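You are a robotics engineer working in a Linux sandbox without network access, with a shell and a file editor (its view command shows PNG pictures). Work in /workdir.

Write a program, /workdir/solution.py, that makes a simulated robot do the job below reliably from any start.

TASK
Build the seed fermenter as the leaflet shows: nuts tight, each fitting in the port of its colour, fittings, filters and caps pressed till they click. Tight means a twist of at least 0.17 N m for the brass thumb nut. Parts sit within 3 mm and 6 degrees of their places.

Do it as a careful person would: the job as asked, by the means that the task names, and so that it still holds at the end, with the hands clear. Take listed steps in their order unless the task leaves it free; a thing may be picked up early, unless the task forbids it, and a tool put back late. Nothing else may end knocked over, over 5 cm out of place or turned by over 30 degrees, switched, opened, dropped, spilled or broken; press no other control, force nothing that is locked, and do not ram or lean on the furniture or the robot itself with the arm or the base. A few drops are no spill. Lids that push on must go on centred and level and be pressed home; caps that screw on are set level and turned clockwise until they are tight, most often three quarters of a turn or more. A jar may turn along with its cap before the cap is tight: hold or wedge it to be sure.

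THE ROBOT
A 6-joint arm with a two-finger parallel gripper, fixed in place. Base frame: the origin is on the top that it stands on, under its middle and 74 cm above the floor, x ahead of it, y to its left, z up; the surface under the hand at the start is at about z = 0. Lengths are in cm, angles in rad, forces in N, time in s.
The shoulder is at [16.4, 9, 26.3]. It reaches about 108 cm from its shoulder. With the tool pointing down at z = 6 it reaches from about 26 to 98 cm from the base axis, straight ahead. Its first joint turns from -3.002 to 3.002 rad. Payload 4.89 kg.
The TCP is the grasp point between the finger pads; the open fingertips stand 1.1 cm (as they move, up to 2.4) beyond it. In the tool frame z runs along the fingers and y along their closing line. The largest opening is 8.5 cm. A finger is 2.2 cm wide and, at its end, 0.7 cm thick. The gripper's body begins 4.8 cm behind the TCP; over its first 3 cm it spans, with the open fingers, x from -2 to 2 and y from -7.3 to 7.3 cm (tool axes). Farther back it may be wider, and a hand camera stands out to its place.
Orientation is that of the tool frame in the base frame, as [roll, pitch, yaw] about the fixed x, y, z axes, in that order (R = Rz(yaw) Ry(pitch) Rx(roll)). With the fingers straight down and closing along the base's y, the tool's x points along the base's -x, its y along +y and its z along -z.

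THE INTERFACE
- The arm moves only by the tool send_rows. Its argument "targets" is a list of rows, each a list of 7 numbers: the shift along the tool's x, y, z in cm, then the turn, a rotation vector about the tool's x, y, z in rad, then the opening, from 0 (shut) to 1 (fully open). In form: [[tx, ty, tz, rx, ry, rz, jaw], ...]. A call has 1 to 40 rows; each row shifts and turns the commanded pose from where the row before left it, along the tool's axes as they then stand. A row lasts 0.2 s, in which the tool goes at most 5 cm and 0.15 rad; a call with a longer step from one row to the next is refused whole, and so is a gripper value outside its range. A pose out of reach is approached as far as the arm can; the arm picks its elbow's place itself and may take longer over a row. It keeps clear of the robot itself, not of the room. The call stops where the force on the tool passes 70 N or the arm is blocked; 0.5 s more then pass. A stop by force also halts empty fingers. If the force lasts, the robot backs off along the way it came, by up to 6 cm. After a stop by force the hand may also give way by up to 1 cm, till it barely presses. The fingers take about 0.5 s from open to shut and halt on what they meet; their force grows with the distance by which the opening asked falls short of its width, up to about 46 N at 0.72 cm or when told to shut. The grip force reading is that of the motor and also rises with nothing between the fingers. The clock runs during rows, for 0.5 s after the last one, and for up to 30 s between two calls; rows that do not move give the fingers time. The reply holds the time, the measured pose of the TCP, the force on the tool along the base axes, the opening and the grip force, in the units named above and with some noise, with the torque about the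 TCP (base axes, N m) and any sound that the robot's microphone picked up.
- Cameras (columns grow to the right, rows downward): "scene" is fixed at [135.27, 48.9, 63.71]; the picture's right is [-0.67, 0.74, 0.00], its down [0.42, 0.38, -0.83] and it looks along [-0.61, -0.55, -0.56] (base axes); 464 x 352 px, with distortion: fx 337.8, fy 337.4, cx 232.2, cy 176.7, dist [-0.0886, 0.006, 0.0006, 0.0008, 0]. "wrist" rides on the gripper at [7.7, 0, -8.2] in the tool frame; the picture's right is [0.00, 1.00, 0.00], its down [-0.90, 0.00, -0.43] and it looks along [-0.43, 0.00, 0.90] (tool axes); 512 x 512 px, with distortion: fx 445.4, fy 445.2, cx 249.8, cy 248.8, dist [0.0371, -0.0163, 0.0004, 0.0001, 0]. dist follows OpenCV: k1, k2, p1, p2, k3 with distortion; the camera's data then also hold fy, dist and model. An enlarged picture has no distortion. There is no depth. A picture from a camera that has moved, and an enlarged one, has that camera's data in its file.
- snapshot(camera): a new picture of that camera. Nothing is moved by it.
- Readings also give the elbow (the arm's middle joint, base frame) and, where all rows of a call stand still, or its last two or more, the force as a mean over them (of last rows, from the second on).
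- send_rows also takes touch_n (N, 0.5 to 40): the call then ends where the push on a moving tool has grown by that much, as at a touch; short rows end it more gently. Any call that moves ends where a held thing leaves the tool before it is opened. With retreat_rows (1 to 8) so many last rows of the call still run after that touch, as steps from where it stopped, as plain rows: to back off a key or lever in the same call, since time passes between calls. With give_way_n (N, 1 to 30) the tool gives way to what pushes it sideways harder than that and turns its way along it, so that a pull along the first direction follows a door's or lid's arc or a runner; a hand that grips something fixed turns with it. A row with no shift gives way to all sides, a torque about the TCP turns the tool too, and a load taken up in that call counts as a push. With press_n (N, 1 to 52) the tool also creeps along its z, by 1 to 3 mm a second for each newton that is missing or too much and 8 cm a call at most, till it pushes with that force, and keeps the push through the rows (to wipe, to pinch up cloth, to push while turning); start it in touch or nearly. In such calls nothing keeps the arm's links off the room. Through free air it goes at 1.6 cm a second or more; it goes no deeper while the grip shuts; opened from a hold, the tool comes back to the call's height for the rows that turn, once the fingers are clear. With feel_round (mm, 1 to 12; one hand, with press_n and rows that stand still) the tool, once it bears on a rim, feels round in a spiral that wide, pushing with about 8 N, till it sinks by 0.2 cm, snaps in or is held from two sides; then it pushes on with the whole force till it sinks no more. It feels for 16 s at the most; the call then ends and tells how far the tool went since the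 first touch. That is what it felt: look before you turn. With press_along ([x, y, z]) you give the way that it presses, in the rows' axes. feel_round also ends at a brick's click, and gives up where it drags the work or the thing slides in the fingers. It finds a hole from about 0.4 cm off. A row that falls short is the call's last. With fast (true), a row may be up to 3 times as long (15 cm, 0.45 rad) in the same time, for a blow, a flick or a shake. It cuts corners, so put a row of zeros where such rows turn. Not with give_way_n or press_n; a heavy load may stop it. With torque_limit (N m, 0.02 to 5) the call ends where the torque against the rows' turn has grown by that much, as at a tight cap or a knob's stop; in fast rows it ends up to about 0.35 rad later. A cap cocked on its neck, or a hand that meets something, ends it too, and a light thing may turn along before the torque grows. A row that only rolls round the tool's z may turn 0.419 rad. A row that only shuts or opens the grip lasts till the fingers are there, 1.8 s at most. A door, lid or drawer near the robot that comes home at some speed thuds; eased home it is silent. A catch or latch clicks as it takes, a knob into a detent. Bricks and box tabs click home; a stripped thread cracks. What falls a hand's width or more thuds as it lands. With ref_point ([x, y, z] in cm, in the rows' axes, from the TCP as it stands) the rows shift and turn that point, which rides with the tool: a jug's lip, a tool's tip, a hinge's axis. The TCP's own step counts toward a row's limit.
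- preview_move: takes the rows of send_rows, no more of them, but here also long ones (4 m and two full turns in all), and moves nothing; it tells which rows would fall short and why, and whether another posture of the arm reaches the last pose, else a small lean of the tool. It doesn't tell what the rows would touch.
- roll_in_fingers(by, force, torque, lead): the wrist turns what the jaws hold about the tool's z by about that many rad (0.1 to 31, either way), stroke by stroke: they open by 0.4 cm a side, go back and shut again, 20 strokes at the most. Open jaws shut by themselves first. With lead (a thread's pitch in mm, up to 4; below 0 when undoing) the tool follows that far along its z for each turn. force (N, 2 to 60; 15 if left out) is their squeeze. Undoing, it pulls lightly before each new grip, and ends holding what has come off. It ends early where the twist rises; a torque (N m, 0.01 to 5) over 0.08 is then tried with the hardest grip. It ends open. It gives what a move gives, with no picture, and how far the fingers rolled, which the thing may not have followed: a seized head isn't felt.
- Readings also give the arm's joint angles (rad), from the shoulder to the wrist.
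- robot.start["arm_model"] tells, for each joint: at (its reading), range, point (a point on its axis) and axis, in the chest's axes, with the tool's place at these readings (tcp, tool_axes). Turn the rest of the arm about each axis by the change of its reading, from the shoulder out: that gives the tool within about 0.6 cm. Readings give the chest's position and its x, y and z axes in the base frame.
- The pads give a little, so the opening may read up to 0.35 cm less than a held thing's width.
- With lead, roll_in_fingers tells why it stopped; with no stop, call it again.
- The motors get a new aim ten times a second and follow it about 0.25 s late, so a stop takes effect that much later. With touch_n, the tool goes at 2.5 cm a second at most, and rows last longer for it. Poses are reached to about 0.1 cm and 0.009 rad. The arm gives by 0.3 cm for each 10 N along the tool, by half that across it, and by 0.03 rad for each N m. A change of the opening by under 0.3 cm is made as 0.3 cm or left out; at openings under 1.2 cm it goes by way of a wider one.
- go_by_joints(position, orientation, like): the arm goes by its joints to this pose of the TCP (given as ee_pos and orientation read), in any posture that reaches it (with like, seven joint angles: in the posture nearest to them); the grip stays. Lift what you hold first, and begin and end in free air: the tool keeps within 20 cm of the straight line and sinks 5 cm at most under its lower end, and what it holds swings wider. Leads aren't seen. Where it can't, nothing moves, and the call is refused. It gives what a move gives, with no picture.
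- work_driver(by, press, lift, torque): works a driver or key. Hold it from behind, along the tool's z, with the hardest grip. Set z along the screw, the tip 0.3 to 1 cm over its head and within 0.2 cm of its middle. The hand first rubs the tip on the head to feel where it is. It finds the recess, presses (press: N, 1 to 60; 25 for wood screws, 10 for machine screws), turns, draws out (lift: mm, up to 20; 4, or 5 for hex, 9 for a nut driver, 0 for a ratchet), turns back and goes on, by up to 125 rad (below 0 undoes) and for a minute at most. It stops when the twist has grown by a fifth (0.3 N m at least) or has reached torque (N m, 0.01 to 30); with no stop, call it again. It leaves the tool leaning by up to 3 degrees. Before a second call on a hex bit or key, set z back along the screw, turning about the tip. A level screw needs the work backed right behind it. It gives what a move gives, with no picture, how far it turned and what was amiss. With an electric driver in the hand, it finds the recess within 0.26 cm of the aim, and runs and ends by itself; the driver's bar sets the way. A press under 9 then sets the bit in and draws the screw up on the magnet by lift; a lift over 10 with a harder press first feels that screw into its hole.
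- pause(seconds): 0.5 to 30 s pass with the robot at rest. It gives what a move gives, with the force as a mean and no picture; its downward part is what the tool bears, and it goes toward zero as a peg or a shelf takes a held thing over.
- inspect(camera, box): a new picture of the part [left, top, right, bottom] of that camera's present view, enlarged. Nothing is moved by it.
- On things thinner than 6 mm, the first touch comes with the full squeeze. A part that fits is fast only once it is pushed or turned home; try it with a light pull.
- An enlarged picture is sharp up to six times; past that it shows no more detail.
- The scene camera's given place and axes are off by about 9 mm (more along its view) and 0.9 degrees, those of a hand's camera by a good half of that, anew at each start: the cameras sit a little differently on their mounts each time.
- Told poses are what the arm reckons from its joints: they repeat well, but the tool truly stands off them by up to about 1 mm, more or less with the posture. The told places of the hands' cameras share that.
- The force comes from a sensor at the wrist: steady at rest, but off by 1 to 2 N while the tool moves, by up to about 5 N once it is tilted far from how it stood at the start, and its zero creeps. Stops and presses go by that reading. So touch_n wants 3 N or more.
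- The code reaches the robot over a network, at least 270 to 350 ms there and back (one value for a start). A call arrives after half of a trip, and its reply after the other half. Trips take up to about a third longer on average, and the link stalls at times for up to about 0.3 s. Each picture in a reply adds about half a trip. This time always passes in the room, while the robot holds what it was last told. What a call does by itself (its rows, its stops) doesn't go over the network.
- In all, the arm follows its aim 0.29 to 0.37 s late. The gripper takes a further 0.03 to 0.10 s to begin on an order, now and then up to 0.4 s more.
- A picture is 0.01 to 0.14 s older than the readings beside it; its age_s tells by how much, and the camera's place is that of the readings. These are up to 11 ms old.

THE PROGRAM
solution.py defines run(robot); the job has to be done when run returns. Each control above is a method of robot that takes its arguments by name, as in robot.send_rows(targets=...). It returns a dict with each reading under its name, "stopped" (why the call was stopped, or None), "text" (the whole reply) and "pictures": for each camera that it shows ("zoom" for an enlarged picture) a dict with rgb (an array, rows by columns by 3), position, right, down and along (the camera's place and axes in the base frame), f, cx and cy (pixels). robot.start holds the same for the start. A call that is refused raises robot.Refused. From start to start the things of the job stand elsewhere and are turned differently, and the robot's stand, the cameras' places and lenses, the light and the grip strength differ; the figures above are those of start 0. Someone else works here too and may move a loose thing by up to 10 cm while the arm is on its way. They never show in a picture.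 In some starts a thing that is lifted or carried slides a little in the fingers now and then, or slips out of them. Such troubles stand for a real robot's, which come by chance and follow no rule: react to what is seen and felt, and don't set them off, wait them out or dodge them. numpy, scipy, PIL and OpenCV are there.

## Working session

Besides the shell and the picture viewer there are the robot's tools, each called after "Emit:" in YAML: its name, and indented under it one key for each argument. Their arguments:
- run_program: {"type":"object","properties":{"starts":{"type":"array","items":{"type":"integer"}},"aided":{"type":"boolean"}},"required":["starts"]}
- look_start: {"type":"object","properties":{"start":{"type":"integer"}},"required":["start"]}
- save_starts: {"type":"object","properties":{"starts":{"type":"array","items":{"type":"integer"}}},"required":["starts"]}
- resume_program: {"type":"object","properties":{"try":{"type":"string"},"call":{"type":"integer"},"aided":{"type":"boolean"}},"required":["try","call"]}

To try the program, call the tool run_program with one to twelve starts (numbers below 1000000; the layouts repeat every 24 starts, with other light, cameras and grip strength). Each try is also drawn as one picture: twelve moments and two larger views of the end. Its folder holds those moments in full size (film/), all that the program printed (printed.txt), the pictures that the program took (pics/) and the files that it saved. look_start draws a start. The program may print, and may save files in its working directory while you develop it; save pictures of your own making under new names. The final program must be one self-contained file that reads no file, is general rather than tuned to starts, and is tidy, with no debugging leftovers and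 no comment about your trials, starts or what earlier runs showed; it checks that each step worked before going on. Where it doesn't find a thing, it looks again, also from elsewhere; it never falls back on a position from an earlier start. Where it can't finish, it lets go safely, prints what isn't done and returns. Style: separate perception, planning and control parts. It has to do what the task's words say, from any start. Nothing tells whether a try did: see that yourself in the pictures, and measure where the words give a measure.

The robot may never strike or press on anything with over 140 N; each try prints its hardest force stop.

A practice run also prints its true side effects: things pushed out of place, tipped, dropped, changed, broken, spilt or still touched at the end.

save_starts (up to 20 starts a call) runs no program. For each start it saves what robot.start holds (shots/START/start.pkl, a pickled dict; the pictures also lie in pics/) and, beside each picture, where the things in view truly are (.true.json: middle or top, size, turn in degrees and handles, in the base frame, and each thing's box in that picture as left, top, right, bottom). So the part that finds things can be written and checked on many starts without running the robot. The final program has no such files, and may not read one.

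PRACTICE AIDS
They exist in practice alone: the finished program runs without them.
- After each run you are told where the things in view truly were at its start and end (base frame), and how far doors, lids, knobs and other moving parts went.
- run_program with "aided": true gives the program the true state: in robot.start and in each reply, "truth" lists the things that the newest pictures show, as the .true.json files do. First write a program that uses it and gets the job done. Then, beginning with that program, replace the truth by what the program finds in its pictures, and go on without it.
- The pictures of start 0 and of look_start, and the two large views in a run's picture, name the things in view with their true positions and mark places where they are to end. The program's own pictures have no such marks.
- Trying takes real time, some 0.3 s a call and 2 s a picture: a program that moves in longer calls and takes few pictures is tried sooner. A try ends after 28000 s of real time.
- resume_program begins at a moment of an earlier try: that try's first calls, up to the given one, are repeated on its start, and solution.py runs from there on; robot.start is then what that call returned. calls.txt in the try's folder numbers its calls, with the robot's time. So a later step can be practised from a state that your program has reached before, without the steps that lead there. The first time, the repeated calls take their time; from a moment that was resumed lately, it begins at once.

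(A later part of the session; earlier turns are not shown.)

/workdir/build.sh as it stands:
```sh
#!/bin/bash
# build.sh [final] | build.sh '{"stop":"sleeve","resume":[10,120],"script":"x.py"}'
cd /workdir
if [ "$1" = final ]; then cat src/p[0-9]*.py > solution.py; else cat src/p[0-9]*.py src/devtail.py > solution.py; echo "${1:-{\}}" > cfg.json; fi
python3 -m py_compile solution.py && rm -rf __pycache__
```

```bash
cd /workdir && cat src/p5_job.py
```

```text
# ------------------------------------------------------------------------------------------------
# Finding and following the things
# ------------------------------------------------------------------------------------------------

STATIONS = [((73, -1), 0.0, 0.3), ((99, 0), 0.0, 0.3), ((52, -1), 0.0, 0.25), ((48, -20), -1.57, 0.2),
            ((45, 8), -1.57, 0.1), ((80, 10), -1.57, 0.1), ((104, 8), 0.0, 0.4), ((104, -10), 0.0, 0.4),
            ((72, -12), -1.57, 0.3), ((32, 0), 3.14, 0.2), ((60, 6), 1.57, 0.2)]
CALIBRATION_VIEWS = [(PLATE, 24, 2.7, 0.1), (PLATE, 34, 1.5, 0.3), (PLATE, 24, 0.0, 0.5), (PLATE, 36, 0.0, 0.1),
                     (PLATE, 24, -1.5, 0.4), (PLATE, 32, -2.7, 0.1),
                     (VESSEL, 32, -2.1, 0.44), (VESSEL, 36, 0.0, 0.44), (VESSEL, 32, 2.1, 0.44)]


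class Workshop:
    """Keeps track of where the things are, and takes the hand to them."""

    def __init__(self, robot):
        self.arm = Arm(robot)
        self.eye = Eye(robot.start['pictures']['wrist'], self.arm)
        self.things = [Thing(kind) for kind in (*ALL_PARTS, RACK)]
        self.planner = Planner(Linkage(robot.start), self.things)
        self.load = None

    @property
    def base(self):
        """The part by which the fermenter is best seen."""
        return self.thing(PLATE if self.thing(PLATE).mounted else VESSEL)

    def thing(self, kind):
        return next(thing for thing in self.things if thing.kind is kind)

    def near(self, thing, reach=12):
        """The other things that may hide this one."""
        return [other for other in self.things if other is not thing and other.pose is not None
                and norm((other.pose - thing.pose)[:2, 3]) < reach + other.kind.radius]

    def travel(self, goal):
        """Goes to the pose by a clear way; if the arm does not get there, it comes back."""
        arm, way = self.arm, [self.arm.pose]
        for _ in range(3):
            path = self.planner.route(arm.pose, goal, arm.opening, self.load)
            stopped = arm.follow(path)
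            self.check_grip()
            if stopped:
                raise Trouble(f'the arm was stopped on its way: {stopped}')
            if norm((arm.pose - goal)[:3, 3]) < 0.5 and norm(turn_between(arm.pose, goal)) < 0.03:
                return
            way += path[:np.argmin([norm(pose - arm.pose) for pose in path])]
            if norm(arm.push) > 10:
                break
        arm.follow(way[::-1])
        raise Trouble('the arm does not get there')

    def face(self, point, distance, yaw, slant):
        self.travel(self.planner.viewpoint(point, distance, yaw, slant, self.arm.opening, self.load))

    def look_at(self, thing, margin=0.8):
        kind = thing.kind
        size = kind.reach if thing.leans else np.hypot(kind.radius, (kind.top - max(kind.bottom, 0)) / 3)
        return self.eye.look(thing.middle, size + margin)

    def identify(self, kind, position):
        """Looks closely at the place. Returns a thing of this kind as it best fits there, and how well it does."""
        thing = Thing(kind, upright(position))
        view, others = self.look_at(thing, 1.0 + 0.25 * kind.radius), self.near(thing)
        span, slack = 0.6 + 0.25 * kind.radius, max(0.12 * kind.radius, 0.3)
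        spread = (3, 3, slack, 0.003, 0.003, 0.3 * bool(kind.period))
        fits = [self.eye.fit(kind.shape, upright(position, yaw), [view], spread, (span, span, 0, 0, 0, 0.2), others)
                for yaw in ((0, 0.35, 0.7) if kind is PLATE else (0,))]
        pose, quality = max(fits, key=lambda fit: fit[1])
        if kind.period:
            pose = self.eye.orient(kind, pose, view, others)
            pose, quality = self.eye.fit(kind.shape, pose, [view], spread, (0.3, 0.3, slack, 0, 0, 0.05), others,
                                         widths=slack * np.array([0.2, 0.13, 0.08, 0.05]))
        thing.pose = self.eye.stood_up(pose, view, position[2])
        return thing, quality * min(self.eye.colour_share(view, pose, kind.patch, kind.colour, others) / 0.45, 1)

    def is_explained(self, view, point):
        """Whether the top of a thing that is already known lies on the line of sight through the point."""
        eye = self.eye.camera(view)[:3, 3]
        for thing in self.things:
            if thing.pose is not None and thing.kind is not RACK:
                face = apply(thing.pose, thing.kind.patch[2] * UP)
                if norm(eye + (point - eye) * (face - eye)[2] / (point - eye)[2] - face) < 0.85 * thing.kind.radius + 0.3:
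                    return True
        return False

    def rack_slots(self):
        """The places where a fitting may hang: in line with the two probes, whose colours are unmistakable."""
        rack, first, second = (self.thing(kind).pose for kind in (RACK, ACIDITY_PROBE, OXYGEN_PROBE))
        if rack is not None:
            return [apply(rack, (step * RACK_PITCH, 0, RACK_TOP)) for step in range(-3, 4)]
        if first is None or second is None:
            return []
        along = unit((second - first)[:3, 3])
        return [first[:3, 3] + step * RACK_PITCH * along for step in sorted(range(-5, 7), key=lambda step: abs(step - 2))]

    def note_rack(self):
        """Notes where the rack stands, from the fittings that hang in it."""
        hanging = np.array([thing.pose[:2, 3] for thing in self.things if thing.kind.rest])
        along = np.linalg.svd(hanging - hanging.mean(0))[2][0]
        self.thing(RACK).pose = upright((*hanging.mean(0), self.eye.bench), np.arctan2(along[1], along[0]))
        for thing in self.things:
            thing.slot = thing.pose if thing.kind.rest else None

    def stations(self, wanted):
        """Places to look at, with the yaw and slant of the view: the bench all over, and the rack once it turns up."""
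        seen = 0
        for (x, y), yaw, slant in STATIONS:
            yield (x, y, 0.0), yaw, slant
            hanging = [thing.pose[:3, 3] for thing in wanted if thing.kind.rest and thing.pose is not None]
            if len(hanging) > seen and any(thing.kind.rest and thing.pose is None for thing in wanted):
                seen = len(hanging)
                yield np.mean(hanging, 0), -1.57, 0.2

    def survey(self, wanted):
        """Finds the wanted things, which stand upright; if one is missing, all are sought anew from other sides."""
        feet = {thing: thing.pose[2, 3] if thing.mounted else self.eye.bench + thing.kind.rest for thing in wanted}
        for swing in (0.0, 1.2, -1.2):
            self.sweep(feet, swing)
            if all(thing.pose is not None for thing in wanted):
                return
        raise Lost('not found: ' + ', '.join(thing.kind.name for thing in wanted if thing.pose is None))

    def sweep(self, feet, swing):
        """Looks over the bench, from one place after another, for things that stand at these heights."""
        guesses = {thing: [] for thing in feet}
        for thing in feet:
            thing.pose = None
        for point, yaw, slant in self.stations(feet):
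            self.face(np.array(point), 46 - 0.6 * point[2], yaw + swing, slant)
            view = self.eye.look()
            self.eye.note_bench(view)
            for thing, foot in feet.items():
                if thing.pose is None:
                    guesses[thing] += self.search_view(view, thing, foot)
            if all(thing.pose is not None for thing in feet):
                return
        for thing in feet:
            if thing.pose is None and guesses[thing]:
                thing.pose = max(guesses[thing], key=lambda guess: guess[0])[1]

    def search_view(self, view, thing, foot):
        """Gives the thing its pose if the view surely shows it. Returns the less sure finds as (quality, pose)."""
        kind, eye, guesses = thing.kind, self.eye, []
        places = [place for place in self.rack_slots()
                  if kind.rest and eye.colour_share(view, upright(place), kind.patch, kind.colour) > 0.15]
        if not kind.rest or kind in (ACIDITY_PROBE, OXYGEN_PROBE) or self.thing(RACK).pose is not None:
            places += eye.spot(view, kind, foot)
        places = [place for place in places if eye.sees(view, place, kind.radius)
                  and not self.is_explained(view, place + kind.patch[2] * UP)]
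        for place in places[:3]:
            found, quality = self.identify(kind, place)
            if kind is SLEEVE and quality > GOOD_FIT and self.identify(TURBINE, place)[1] > 0.45:
                continue  # the turbine's hub looks just like the sleeve
            if quality > GOOD_FIT and not self.is_explained(view, apply(found.pose, kind.patch[2] * UP)):
                guesses.append((quality, found.pose))
                if quality > SURE_FIT or kind is VESSEL:
                    thing.pose = found.pose
                    break
        return guesses

    def landings(self, view, ray, kind):
        """Where the heart of a part that is seen along this ray may be: at the first thing on it, or as low as there is room."""
        eye, above = self.eye.camera(view)[:3, 3], min(kind.radius, 1.2)
        balls = beads(eye, eye + ray * (self.eye.bench + above - eye[2]) / min(ray[2], -0.1), above, 150)
        gaps = np.min([thing.gaps(balls) for thing in self.things if thing.pose is not None and thing.kind.radius > 3]
                      + [np.ones(len(balls))], 0)
        first, last = balls[np.argmax(np.r_[gaps[:-1] < 0, True]), :3], balls[gaps > -0.8 * above][-1, :3]
        return [first] + [last] * int(norm(last - first) > 2)

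    def settled(self, kind, pose):
        """The pose, set straight if it is that of a part standing on the bench or hanging in the rack."""
        foot = self.eye.bench + kind.rest
        if Thing(kind, pose).leans or abs(pose[2, 3] - foot) > 0.5:
            return pose
        return upright((*pose[:2, 3], foot), yaw_of(pose))

    def has_hue(self, kind, pose, views):
        """Whether the part has a colour that tells it from steel and shadows, and two of the views show it at this pose."""
        patch, others = (kind.wall, kind.wall + 0.35 * kind.width, kind.heart[2]), self.near(Thing(kind, pose))
        return kind.colour in HUES and sum(self.eye.colour_share(view, pose, patch, kind.colour, others) > 0.5 for view in views) > 1

    def examine(self, kind, pose, view):
        """Looks from two more sides at what the view shows in this pose. Returns its true pose, if it is of this kind."""
        eye, shape, others = self.eye, kind.whole or kind.shape, self.near(Thing(kind, pose))
        views, poses = [view], [pose]
        along = np.arctan2(pose[1, 2], pose[0, 2])

        def refit(pose, widths):
            lean = 0.1 if Thing(kind, pose).leans else 0.01
            return eye.fit(shape, pose, views, (1, 1, 1, lean, lean, 0.1), None, others, widths=widths)

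        def worth(pose):
            return eye.evidence(shape, pose, views, others) * (1 if Thing(kind, pose).leans else 1.1)

        for yaw in (along + 0.3, along + np.pi - 0.3) if abs(pose[2, 2]) < 0.7 else (2.1, -2.1):
            heart = apply(poses[0], kind.heart)
            self.face(heart, 22 + kind.reach, yaw, 0.7)
            views.insert(0, eye.look(heart, kind.reach + 1.5))
            poses = [eye.fit(shape, pose, views, (1, 1, 2, 0.03, 0.03, 0.1), (0, 0, 2.5 / len(views), 0, 0, 0), others,
                             eye.sight_axes(views[1], heart), heart, (0.15, 0.1, 0.06, 0.04))[0] for pose in poses[:4]]
            poses += eye.attitudes(kind, apply(max(poses, key=worth), kind.heart), views[0], others)[:4]
            poses.sort(key=lambda pose: -eye.evidence(shape, pose, views[:1], others))
        pose = max((refit(pose, (0.2, 0.1, 0.06, 0.04))[0] for pose in poses), key=worth)
        if kind is PLATE:
            pose = eye.orient(kind, pose, view, others)
        pose, quality = refit(pose, (0.06, 0.04, 0.03))
        pose = self.settled(kind, pose)
        is_sure = quality > max(kind.least_fit, GOOD_FIT if self.has_hue(kind, pose, views) else FAIR_FIT)
        return pose if is_sure and self.planner.can_rest(Thing(kind, pose), eye.bench) else None

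    def hunt(self, thing):
        """Looks over the bench, from the thing's last place outward, for a loose thing that may lie any way up."""
        eye, kind, tried = self.eye, thing.kind, []
        if thing.pose is not None:
            thing.pose, thing.last_seen = None, thing.middle[:2]
        known = [other for other in self.things if other.pose is not None]
        stations = sorted([(thing.last_seen, 0.0, 0.2)] + STATIONS, key=lambda station: norm(station[0] - thing.last_seen))
        for place, yaw, slant in stations:
            self.face(np.r_[place, 0], 46, yaw, slant)
            view, finds = eye.look(), []
            eye.note_bench(view)
            points = [point for ray in eye.strays(view, kind, known) for point in self.landings(view, ray, kind)]
            points = [point for point in points if self.planner.is_on_bench(point) and eye.sees(view, point, kind.radius)
                      and sum(norm(point - other) < 1.5 for other in tried) < 2]
            for point in points[:4]:
                tried.append(point)
                close, others = eye.look(point, kind.reach + 1.5), self.near(Thing(kind, frame(point)))
                pose = eye.attitudes(kind, point, close, others)[0]
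                finds.append((eye.evidence(kind.whole or kind.shape, pose, [close], others), pose, close))
            for worth, pose, close in sorted(finds, key=lambda find: -find[0]):
                if worth > 8 and thing.pose is None:
                    thing.pose = self.examine(kind, pose, close)
            if thing.pose is not None:
                return
        raise Lost(f'the {kind.name} is not found')

    def knocked(self, stray):
        """The loose things round a part that went astray that are no longer where they were."""
        gone = []
        for thing in self.near(stray, 5 + stray.kind.reach):
            if not thing.mounted and not thing.hangs and thing.kind is not RACK:
                self.face(thing.middle, 26, 0.0, 0.2)
                try:
                    self.remeasure(thing, [self.look_at(thing, 1.2)], 1.0)
                except Missing:
                    gone.append(thing)
        return gone

    def find_again(self, thing):
        """Looks for a thing that is not where it was; if it is mounted, all the fermenter has gone with it."""
        if not thing.mounted:
            return self.hunt(thing)
        poses, change = {rider: rider.pose for rider in self.things if rider.mounted}, np.eye(4)
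        for rider in poses.keys() - {thing}:
            rider.pose = None
        try:
            self.survey([thing])
            change = levelled(thing.pose) @ inverse(levelled(poses[thing]))
        finally:
            for rider, pose in poses.items():
                rider.pose = change @ pose

    def calibrate(self):
        """Finds the two large parts, and from their sight and a touch how the camera sits on the hand.

        Returns the port of each fitting.
        """
        plate, vessel = self.thing(PLATE), self.thing(VESSEL)
        self.survey([vessel, plate])
        views = {PLATE: [], VESSEL: []}
        for kind, distance, yaw, slant in CALIBRATION_VIEWS:
            self.face(self.thing(kind).middle, distance, yaw, slant)
            views[kind].append(self.look_at(self.thing(kind), 1.5))
        (plate.pose,), _ = self.eye.calibrate([(plate, views[PLATE])], 3.0)
        plate.pose = self.eye.key(PLATE, plate.pose, views[PLATE])
        vessel.pose = self.eye.key(VESSEL, moved(vessel.pose, plate.pose[2, 3] * UP), views[VESSEL])
        (plate.pose, vessel.pose), quality = self.eye.calibrate([(plate, views[PLATE]), (vessel, views[VESSEL])], 0.5)
        if quality < GOOD_FIT:
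            raise Trouble('the camera could not be calibrated')
        ports = self.read_ports(views[PLATE])
        error = self.touch_top(vessel, SPINDLE_TOP)
        self.arm.shift(2 * UP)
        self.arm.grip(FULL_OPENING)
        if abs(error) > 0.45:
            raise Trouble('the spindle is not felt where it is seen')
        self.eye.mount[2, 3] -= error
        plate.pose, vessel.pose = moved(plate.pose, error * UP), moved(vessel.pose, error * UP)
        self.eye.bench = (plate.pose[2, 3] + vessel.pose[2, 3]) / 2
        return ports

    def touch_top(self, thing, height):
        """Sets the shut fingers on the thing's top, at this height on its axis. Returns how much higher they found it."""
        arm = self.arm
        arm.grip(0)
        pose = self.planner.stance(apply(thing.pose, (height + fingertip(0)) * UP), 0, [thing], arm.roll)
        self.travel(moved(pose, 1.5 * UP))
        arm.settle(moved(pose, 0.5 * UP))
        arm.follow([moved(pose, -0.6 * UP)], 0.1, touch_n=3)
        return (arm.pose - pose)[2, 3]

    def read_ports(self, views):
        """The port of each fitting, by the colours round the ports."""
        plate = self.thing(PLATE)
        shares = [[sum(self.eye.colour_share(view, plate.pose @ frame((x, y, 0)), (0.8, 1.17, PLATE_THICKNESS), kind.colour)
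                       for view in views) for x, y in PORTS] for kind in PORT_FITTINGS]
        return {PORT_FITTINGS[row]: PORTS[column] for row, column in zip(*linear_sum_assignment(shares, maximize=True))}

    def remeasure(self, thing, views, span=0.0, height=0.1, lean=0.0):
        """Fits a thing anew: to the newest view alone, which must show it, and then to all."""
        kind, others = thing.kind, self.near(thing)
        lean = 0.03 if thing.leans else lean
        spread = (2, 2, height, lean, lean, 0.2 * bool(kind.period or thing.leans))
        pose, quality = self.eye.fit(thing.shape, thing.pose, views[-1:], spread,
                                     (span, span, 0, 0, 0, 0.1) if span else None, others)
        if quality < kind.least_fit:
            raise Missing(thing)
        if len(views) > 1:
            pose, _ = self.eye.fit(thing.shape, pose, views, spread, None, others)
        change = levelled(pose) @ inverse(levelled(thing.pose))
        for other in self.things:
            if thing.mounted and other.mounted:
                other.pose = change @ other.pose
        thing.pose = pose

    def gauge(self, thing, seat, view):
        """The pose on its seat, at any height, that best fits the part, and how well it does."""
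        kind, others = thing.kind, self.near(thing)
        play = 0.05 + 0.01 * kind.radius ** 2
        spread = (play, play, 0.5, 0.02, 0.02, 0.2 * bool(kind.period))
        start = self.eye.orient(kind, seat.pose, view, others) if 0 < kind.period < 6 else seat.pose
        fits = [self.eye.fit(kind.shape, start @ frame(height * UP), [view], spread, (0.1, 0.1, 0.15, 0, 0, 0.05), others)
                for height in np.arange(-0.25, min(seat.entry, 1.3), 0.25)]
        return max(((pose, quality * (seat.height(pose) > -0.45)) for pose, quality in fits), key=lambda fit: fit[1])

    def sits_down(self, thing, seat, allowance):
        """Whether a part that was put on its seat stands within the allowance of it; looks from other sides if in doubt."""
        def is_down():
            return seat.height(thing.pose) + thing.kind.radius * norm(lean_of(thing.pose)) < allowance

        expected, fits = seat.pose @ frame(min(allowance, 0.6) * UP), []
        for yaw in (None, 0.0, 2.1, -2.1):
            thing.pose = expected
            if yaw is not None:
                self.face(thing.middle, 22, yaw, 0.45)
            thing.pose, quality = self.gauge(thing, seat, self.look_at(thing, 1.0))
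            if quality > SURE_FIT and is_down():
                return True
            fits.append((thing.pose, quality))
        thing.pose, quality = max(fits, key=lambda fit: fit[1])
        if quality < thing.kind.least_fit:
            thing.pose = expected
            raise Missing(thing)
        return is_down()

    def is_on_seat(self, thing, seat):
        """Whether a thing that left the fingers close over its seat has landed on it."""
        let_go_at = thing.pose
        if let_go_at is None or norm((let_go_at - seat.pose)[:2, 3]) > 1.5:
            return False
        try:
            thing.mounted = self.sits_down(thing, seat, max(min(seat.entry, 1.5) - 0.2, 0.3))
        except Missing:
            thing.pose = let_go_at
        return thing.mounted

    def check_grip(self):
        """Raises Missing if the fingers have lost their load."""
        if self.load and self.arm.opening < self.load[0].kind.width - 0.6:
            (thing, held), self.load = self.load, None
            thing.pose = self.arm.pose @ held
            raise Missing(thing)

    def measure_load(self):
        """Fits the held thing, which may have slid or turned in the fingers. Tells whether the picture shows it."""
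        self.check_grip()
        thing, held = self.load
        kind, thing.pose = thing.kind, self.arm.pose @ held
        view = self.eye.look(apply(thing.pose, (kind.bottom + kind.top) / 2 * UP),
                             np.hypot(kind.radius, (kind.top - kind.bottom) / 3) + 0.6)
        pose, quality = self.eye.fit_held(kind, view, held)
        if quality > kind.least_fit:
            thing.pose, self.load = pose, (thing, inverse(view.tool) @ pose)
        return quality > kind.least_fit
```

```bash
cd /workdir && cat src/p6_build.py
```

```text
# ------------------------------------------------------------------------------------------------
# The job
# ------------------------------------------------------------------------------------------------

NUT_TORQUES = (0.35, 0.35, 0.35, 0.25)
SEATED = 0.3
ATTEMPTS = 6


class Builder:
    """Puts the parts in their places, in the leaflet's order."""

    def __init__(self, robot):
        self.shop = Workshop(robot)
        self.arm, self.eye, self.planner = self.shop.arm, self.shop.eye, self.shop.planner
        self.rest_pose = self.arm.pose
        self.ports = self.taken_from = None
        self.astray = []

    def steps(self):
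        """The leaflet, as (what is done, the part, its seat)."""
        thing = self.shop.thing
        vessel, plate = thing(VESSEL), thing(PLATE)

        def on(holder, height, entry, x=0.0, y=0.0):
            return Seat(holder, frame((x, y, height)), entry)

        nuts = [(nut, on(vessel, NUT_SEAT, STUD_TOP - NUT_SEAT, *stud))
                for nut, stud in zip([other for other in self.shop.things if other.kind is NUT], STUDS)]
        return [
            *[(self.thread_on, thing(kind), on(vessel, COLLAR + height, SPINDLE_TOP - COLLAR - height))
              for kind, height in ((TURBINE, 0), (SLEEVE, 2.4), (IMPELLER, 4.4))],
            (self.click_in, thing(SPINDLE_CAP), on(vessel, COLLAR + 6.9, 0.7)),
            (self.lay_on, thing(SEAL), on(vessel, RIM - 0.6, 0.6)),
            (self.lay_on, plate, on(vessel, POST_TOP, STUD_TOP - POST_TOP)),
            *[(self.set_nut, *nut) for nut in nuts],
            *[(self.run_down, *nut) for nut in nuts],
            *[(self.tighten, *nut) for nut in (3 * nuts[::-1])[:-1]],
            *[(self.click_in, thing(kind), on(plate, PLATE_THICKNESS, -kind.bottom, *self.ports[kind]))
              for kind in PORT_FITTINGS],
            (self.click_in, thing(CONDENSER), on(plate, BOSS_TOP, 1.2)),
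            *[(self.click_in, thing(kind), on(thing(holder), holder.top - 0.9, 0.9))
              for kind, holder in ((SAMPLE_CAP, SAMPLE_PIPE), (INLET_FILTER, SPARGER), (EXHAUST_FILTER, CONDENSER))]]

    # Taking a part to its seat

    def choose_grasp(self, part, seat):
        """The tool's pose in the part's frame that suits both ends best. Turns the seat to match.

        A part that cannot be taken as it lies is first stood up, or drawn to where there is room for that.
        """
        for _ in range(6):
            choice = self.planner.grasp(part, seat.pose, self.hand_heights(part, seat), self.arm.roll)
            if choice:
                seat.local = seat.local @ upright((0, 0, 0), choice[1])
                return choice[0]
            if part.kind.wall or not self.stand_up(part):
                self.drag(part)
            if not part.hangs:
                self.astray.append(part)
                self.recover()
        raise Trouble(f'the {part.kind.name} does not stay upright')

    @staticmethod
    def hand_heights(part, seat):
        """The heights over its seat that the hand takes a part through."""
        lowest = 0.0 if seat.entry < 3 or part.kind.rest else max(seat.entry - 3.8, 0)
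        return lowest, lowest + 1.5, seat.entry + HOVER

    def stand_up(self, part):
        """Turns a fallen part upright, or part of the way: a fitting into its slot, any other on a free place.

        Tells whether there was a way to do so.
        """
        choice = self.planner.upturn(part, self.eye.bench)
        if choice:
            self.pick(part, choice[0])
            self.set_down(choice[1])
        return bool(choice)

    def drag(self, part):
        arm, choice = self.arm, None if part.hangs else self.planner.drag(part)
        if choice is None:
            raise Missing(part, 'cannot be reached')
        pose, shift = choice
        arm.grip(0)
        self.shop.travel(moved(pose, 2 * UP))
        arm.settle(moved(pose, 0.7 * UP))
        arm.follow([moved(pose, -0.6 * UP)], 0.15, touch_n=3)
        arm.follow([moved(arm.pose, -0.12 * UP), moved(arm.pose, shift - 0.12 * UP)], 0.4, touch_n=12)
        arm.shift(2 * UP, 1.0)

    def pick(self, part, grasp):
        shop, arm, kind = self.shop, self.arm, part.kind
        arm.grip(kind.width + 2 * PLAY)
        over = part.highest - pad_corners(part.pose @ grasp, kind.width)[:, 2].min() + 0.6
        shop.travel(moved(part.pose @ grasp, APPROACH * UP))
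        views = [shop.look_at(part, 1.2)]
        shop.remeasure(part, views, 1.0)
        arm.settle(moved(part.pose @ grasp, min(over, APPROACH - 1) * UP))
        if arm.follow([part.pose @ grasp], 0.4, touch_n=6):
            raise Missing(part)
        views.append(shop.look_at(part, 0.5))
        shop.remeasure(part, views, 0.3, 0.3)
        arm.grip(0)
        if abs(arm.opening - kind.width + 0.15) > 0.4:
            raise Missing(part)
        held, pose = inverse(views[-1].tool) @ part.pose, arm.pose
        held[1, 3] = inverse(grasp)[1, 3]
        shop.load, self.taken_from = (part, held), part.pose
        stopped = arm.shift(2.5 * UP, 0.5, touch_n=12)
        shop.check_grip()
        if stopped:
            arm.follow([pose], 0.5, touch_n=20)
            shop.load = None
            raise Missing(part, 'does not come up')
        if part.hangs:
            arm.shift((-1 - kind.bottom) * UP, 1.0)
        shop.measure_load()

    def set_down(self, pose):
        """Sets the load down in about this pose, in the rack or where it can lie."""
        shop, (part, held) = self.shop, self.shop.load
        pose = self.planner.resting_place(part, held, pose, self.eye.bench)
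        if Thing(part.kind, pose).hangs:
            slot = Seat(Thing(RACK, pose), np.eye(4), -part.kind.bottom)
            shop.travel(self.tool_over(slot, slot.entry + HOVER))
            self.line_up(slot)
            self.insert(slot, 0.3)
        else:
            shop.travel(moved(pose @ inverse(held), HOVER * UP))
            shop.measure_load()
            self.arm.settle(moved(pose @ inverse(shop.load[1]), UP))
        self.arm.follow([moved(pose @ inverse(shop.load[1]), -0.4 * UP)], 0.2, touch_n=4)
        self.let_go()
        part.pose = shop.settled(part.kind, part.pose)

    def tool_over(self, seat, height):
        """The tool's pose that holds the load this high over the seat."""
        return seat.pose @ frame(height * UP) @ inverse(self.shop.load[1])

    def load_height(self, seat):
        self.shop.check_grip()
        return seat.height(self.arm.pose @ self.shop.load[1])

    def line_up(self, seat):
        """Brings the load just over the seat, till a picture shows the two in line."""
        part = self.shop.load[0]
        for _ in range(3):
            self.arm.settle(self.tool_over(seat, seat.entry + 0.6))
            if not self.shop.measure_load():
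                raise Trouble(f'the {part.kind.name} is not seen in the hand')
            error = inverse(seat.pose) @ part.pose
            if norm(apply(error, part.kind.bottom * UP)[:2]) < 0.07 and norm(lean_of(error)) < 0.012:
                break

    def check_hold(self, seat, grasp):
        """Raises Trouble if the load has turned in the fingers so that the hand no longer has room at the seat."""
        part, held = self.shop.load
        if norm(turn_between(np.eye(4), grasp @ held)) > 0.1 and self.planner.room_over(
                self.tool_over(seat, 0), self.hand_heights(part, seat), part.kind.width + 0.8, (part,)) < 0:
            raise Trouble(f'the {part.kind.name} has turned in the fingers')

    def fetch(self, part, seat):
        """Picks the part up and lines it up over its seat. The plate would hide the vessel, which is seen first."""
        shop = self.shop
        if part.kind is PLATE:
            shop.face(shop.base.middle, 30, 0.0, 0.3)
            shop.remeasure(shop.base, [shop.look_at(shop.base)], 1.0)
        grasp = self.choose_grasp(part, seat)
        self.pick(part, grasp)
        self.check_hold(seat, grasp)
        shop.travel(self.tool_over(seat, seat.entry + HOVER))
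        shop.measure_load()
        self.check_hold(seat, grasp)
        if part.kind is not PLATE:
            mouth = apply(seat.pose, (seat.entry + part.kind.bottom - 1) * UP)
            is_bare = not any(thing.mounted and thing.kind.rest for thing in shop.things)
            lean = 0.02 * (shop.base.kind is PLATE and is_bare)
            shop.remeasure(shop.base, [self.eye.look(mouth, 3), self.eye.look()], 1.0, 0.1, lean)
        self.line_up(seat)

    def lower(self, seat, height, touch=6):
        """Lowers the load to this height over the seat, or till it touches. Returns the height that it got to."""
        now = self.load_height(seat)
        is_over = now > seat.entry + 0.3
        goal = self.tool_over(seat, height) if is_over else moved(self.arm.pose, (height - now) * seat.pose[:3, 2])
        self.arm.follow([goal], 0.2 if now - height < 3.2 else 0.4, touch_n=touch)
        return self.load_height(seat)

    def insert(self, seat, height, most=12):
        """Lowers the load to this height over the seat.

        Where it catches, the hand yields, then feels for the hole, and then pushes, with this force at most.
        """
        arm, caught_at, tries = self.arm, np.inf, 0
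        arm.clicked = False
        for _ in range(7):
            now = self.load_height(seat)
            if now > height + 0.2 and not arm.clicked:
                now = self.lower(seat, height)
            if now < height + 0.2 or arm.clicked:
                return
            caught_at, tries = now, 0 if now < caught_at - 0.3 else tries + 1
            if tries > 3:
                break
            if tries % 2:
                arm.feel_in()
            else:
                arm.press(most if tries else 12, min(now - height - 0.15, 0.3))
        arm.shift((seat.entry + 1 - self.load_height(seat)) * UP, 1.0)
        raise Trouble(f'the {self.shop.load[0].kind.name} does not go into its place')

    def let_go(self):
        part, held = self.shop.load
        self.shop.load, part.pose = None, self.arm.pose @ held
        self.arm.grip(part.kind.width + 0.8)
        self.arm.shift(APPROACH * UP, 1.5)

    def check_seated(self, part, seat, allowance=SEATED):
        part.mounted = False
        part.mounted = self.shop.sits_down(part, seat, allowance)
        if not part.mounted:
            raise Trouble(f'the {part.kind.name} does not sit down')

    # The kinds of step

    def thread_on(self, part, seat):
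        """Takes a part down the spindle as far as the hand goes into the vessel, and lets it slide home."""
        if not part.mounted:
            self.fetch(part, seat)
            self.insert(seat, seat.entry - 0.8)
            stack = [self.shop.thing(kind) for kind in (TURBINE, SLEEVE, IMPELLER)]
            heights = np.arange(self.load_height(seat) - 0.2, 0, -0.2)
            clear = [self.planner.room_over(self.tool_over(seat, height), [0], part.kind.width + 0.8, stack) > 0.3
                     for height in heights] + [False]
            if clear[0]:
                self.lower(seat, heights[np.argmin(clear) - 1], 8)
            self.let_go()
        self.check_seated(part, seat)

    def lay_on(self, part, seat):
        if not part.mounted:
            self.fetch(part, seat)
            if seat.entry > 1:
                self.insert(seat, seat.entry - 0.8)
                self.insert(seat, 0.5)
            self.lower(seat, -0.2, 5)
            self.let_go()
        self.check_seated(part, seat)

    def click_in(self, part, seat):
        """Presses a part home: in the grip as far as that holds, and then from above."""
        arm, snug = self.arm, np.clip(seat.entry - 0.65, 0.2, 0.5)
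        if not part.mounted:
            self.fetch(part, seat)
            if seat.entry > 3:
                self.insert(seat, seat.entry - 0.8)
            self.insert(seat, snug, 26)
            arm.press(26)
            self.let_go()
            self.check_seated(part, seat, SEATED if arm.clicked else SEATED + snug + 0.1)
        if not arm.clicked:
            self.press_from_above(part)
            self.check_seated(part, seat)
        if not arm.clicked:
            raise Trouble(f'the {part.kind.name} does not click')

    def press_from_above(self, part):
        self.shop.touch_top(part, part.kind.top)
        self.arm.press(52)
        self.arm.shift(2 * UP)
        self.arm.grip(part.kind.width + 0.8)

    def set_nut(self, nut, seat):
        if not nut.mounted:
            self.fetch(nut, seat)
            self.insert(seat, 0.6)
            self.let_go()
        self.check_seated(nut, seat, 0.8)

    def spin(self, nut, seat, strokes):
        """Turns the nut by so many long strokes with a light grip, or till it resists."""
        arm, shop = self.arm, self.shop
        if not nut.mounted:
            self.set_nut(nut, seat)
        arm.grip(NUT.width + 0.9)
        shop.travel(self.planner.stance(nut.middle + APPROACH * UP, arm.opening, [nut], -WRIST_SWING))
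        shop.remeasure(shop.base, [self.eye.look()], 0.5, 0.1, 0.02)
        arm.twist(-WRIST_SWING - arm.roll)
        place = apply(seat.pose, seat.height(nut.pose) * UP + holding(NUT, 0, 0, 0)[:3, 3])
        pose = frame(place, heading(yaw_of(arm.pose @ frame(axes=DOWNWARD))))
        arm.settle(moved(pose, 1.6 * UP))
        if arm.follow([pose], 0.4, touch_n=6):
            raise Trouble('the fingers do not get round a nut')
        for _ in range(strokes):
            arm.grip(NUT.width - 0.2)
            stopped = arm.twist(2 * WRIST_SWING, THREAD_PITCH, torque_limit=0.08)
            arm.grip(NUT.width + 0.9)
            if stopped and 'left the tool' not in stopped:
                return
            arm.twist(-WRIST_SWING - arm.roll)

    def run_down(self, nut, seat):
        """Brings a nut down to just over the plate, which one nut alone would tip."""
        for _ in range(2):
            self.spin(nut, seat, round((seat.height(nut.pose) - 0.12) / THREAD_PITCH))
            self.arm.shift(APPROACH * UP)
            self.check_seated(nut, seat, 0.8)
            if seat.height(nut.pose) < SEATED:
                break

    def tighten(self, nut, seat):
        """Tightens a nut. That draws the plate down and may ease the others, so they take turns several times."""
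        self.spin(nut, seat, 6)
        is_tight = any(self.arm.tighten(torque) for torque in NUT_TORQUES)
        self.arm.shift(APPROACH * UP)
        self.shop.remeasure(self.shop.base, [self.eye.look()], 0.5, 0.1, 0.02)
        self.check_seated(nut, seat, 0.8)
        if not is_tight or seat.height(nut.pose) > SEATED:
            raise Trouble('a nut does not get tight')

    # Going through the job

    def free_hand(self):
        """Lifts the hand clear, and puts what it holds back where it was taken from."""
        shop, arm = self.shop, self.arm
        shop.check_grip()
        if shop.load:
            arm.shift(max(3, 1.5 - shop.load[0].kind.bottom) * UP, 1.0)
            self.set_down(self.taken_from)
        else:
            arm.grip(min(max(arm.opening, 1.5) + 0.8, FULL_OPENING))
            arm.shift(APPROACH * UP, 1.5)

    def recover(self, part=None, seat=None):
        """Frees the hand, and looks again for whatever has gone astray: first on its seat, if it was let go there."""
        self.free_hand()
        while self.astray:
            self.arm.grip(FULL_OPENING)
            if self.astray[0] is not part:
                self.shop.find_again(self.astray[0])
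            elif not self.shop.is_on_seat(part, seat):
                self.shop.find_again(part)
                part.mounted = seat.holds(part.pose)
                self.astray += [thing for thing in self.shop.knocked(part) if thing not in self.astray]
            self.astray.pop(0)

    def attempt(self, action, *arguments):
        for number in range(1, ATTEMPTS + 1):
            try:
                if number > 1:
                    self.recover(*arguments)
                return action(*arguments)
            except Trouble as trouble:
                if isinstance(trouble, Lost) or number == ATTEMPTS:
                    raise
                if isinstance(trouble, Missing) and trouble.thing not in self.astray:
                    self.astray.append(trouble.thing)

    def prepare(self):
        """Calibrates the camera, reads the colours of the ports and finds all the parts."""
        self.arm.grip(FULL_OPENING)
        if self.ports is None:
            self.ports = self.shop.calibrate()
            self.shop.thing(VESSEL).mounted = True
        self.shop.survey([thing for thing in self.shop.things if thing.pose is None and thing.kind is not RACK])
        self.shop.note_rack()

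    def build(self):
        steps = None
        try:
            self.attempt(self.prepare)
            steps = self.steps()
            while steps:
                self.attempt(*steps[0])
                steps.pop(0)
            print('The fermenter is built.')
        except (Trouble, ArithmeticError, ValueError, cv2.error) as trouble:
            left = ', '.join(dict.fromkeys(part.kind.name for _, part, _ in steps)) if steps else 'all parts'
            print(f'Stopped, as {trouble}. Not done: {left}.')
        try:
            self.free_hand()
            self.shop.travel(moved(self.rest_pose, 5 * UP))
        except Trouble as trouble:
            print(f'The hand could not be taken clear: {trouble}.')


def run(robot):
    Builder(robot).build()
```

```bash
cd /workdir && cp -r src bak/src_r37 && ./build.sh '{}' && cat cfg.json && df -h /workdir | tail -1 && du -sh runs
```

```text
{}
/dev/vda        252G   18G   64G  22% /
16G	runs
```

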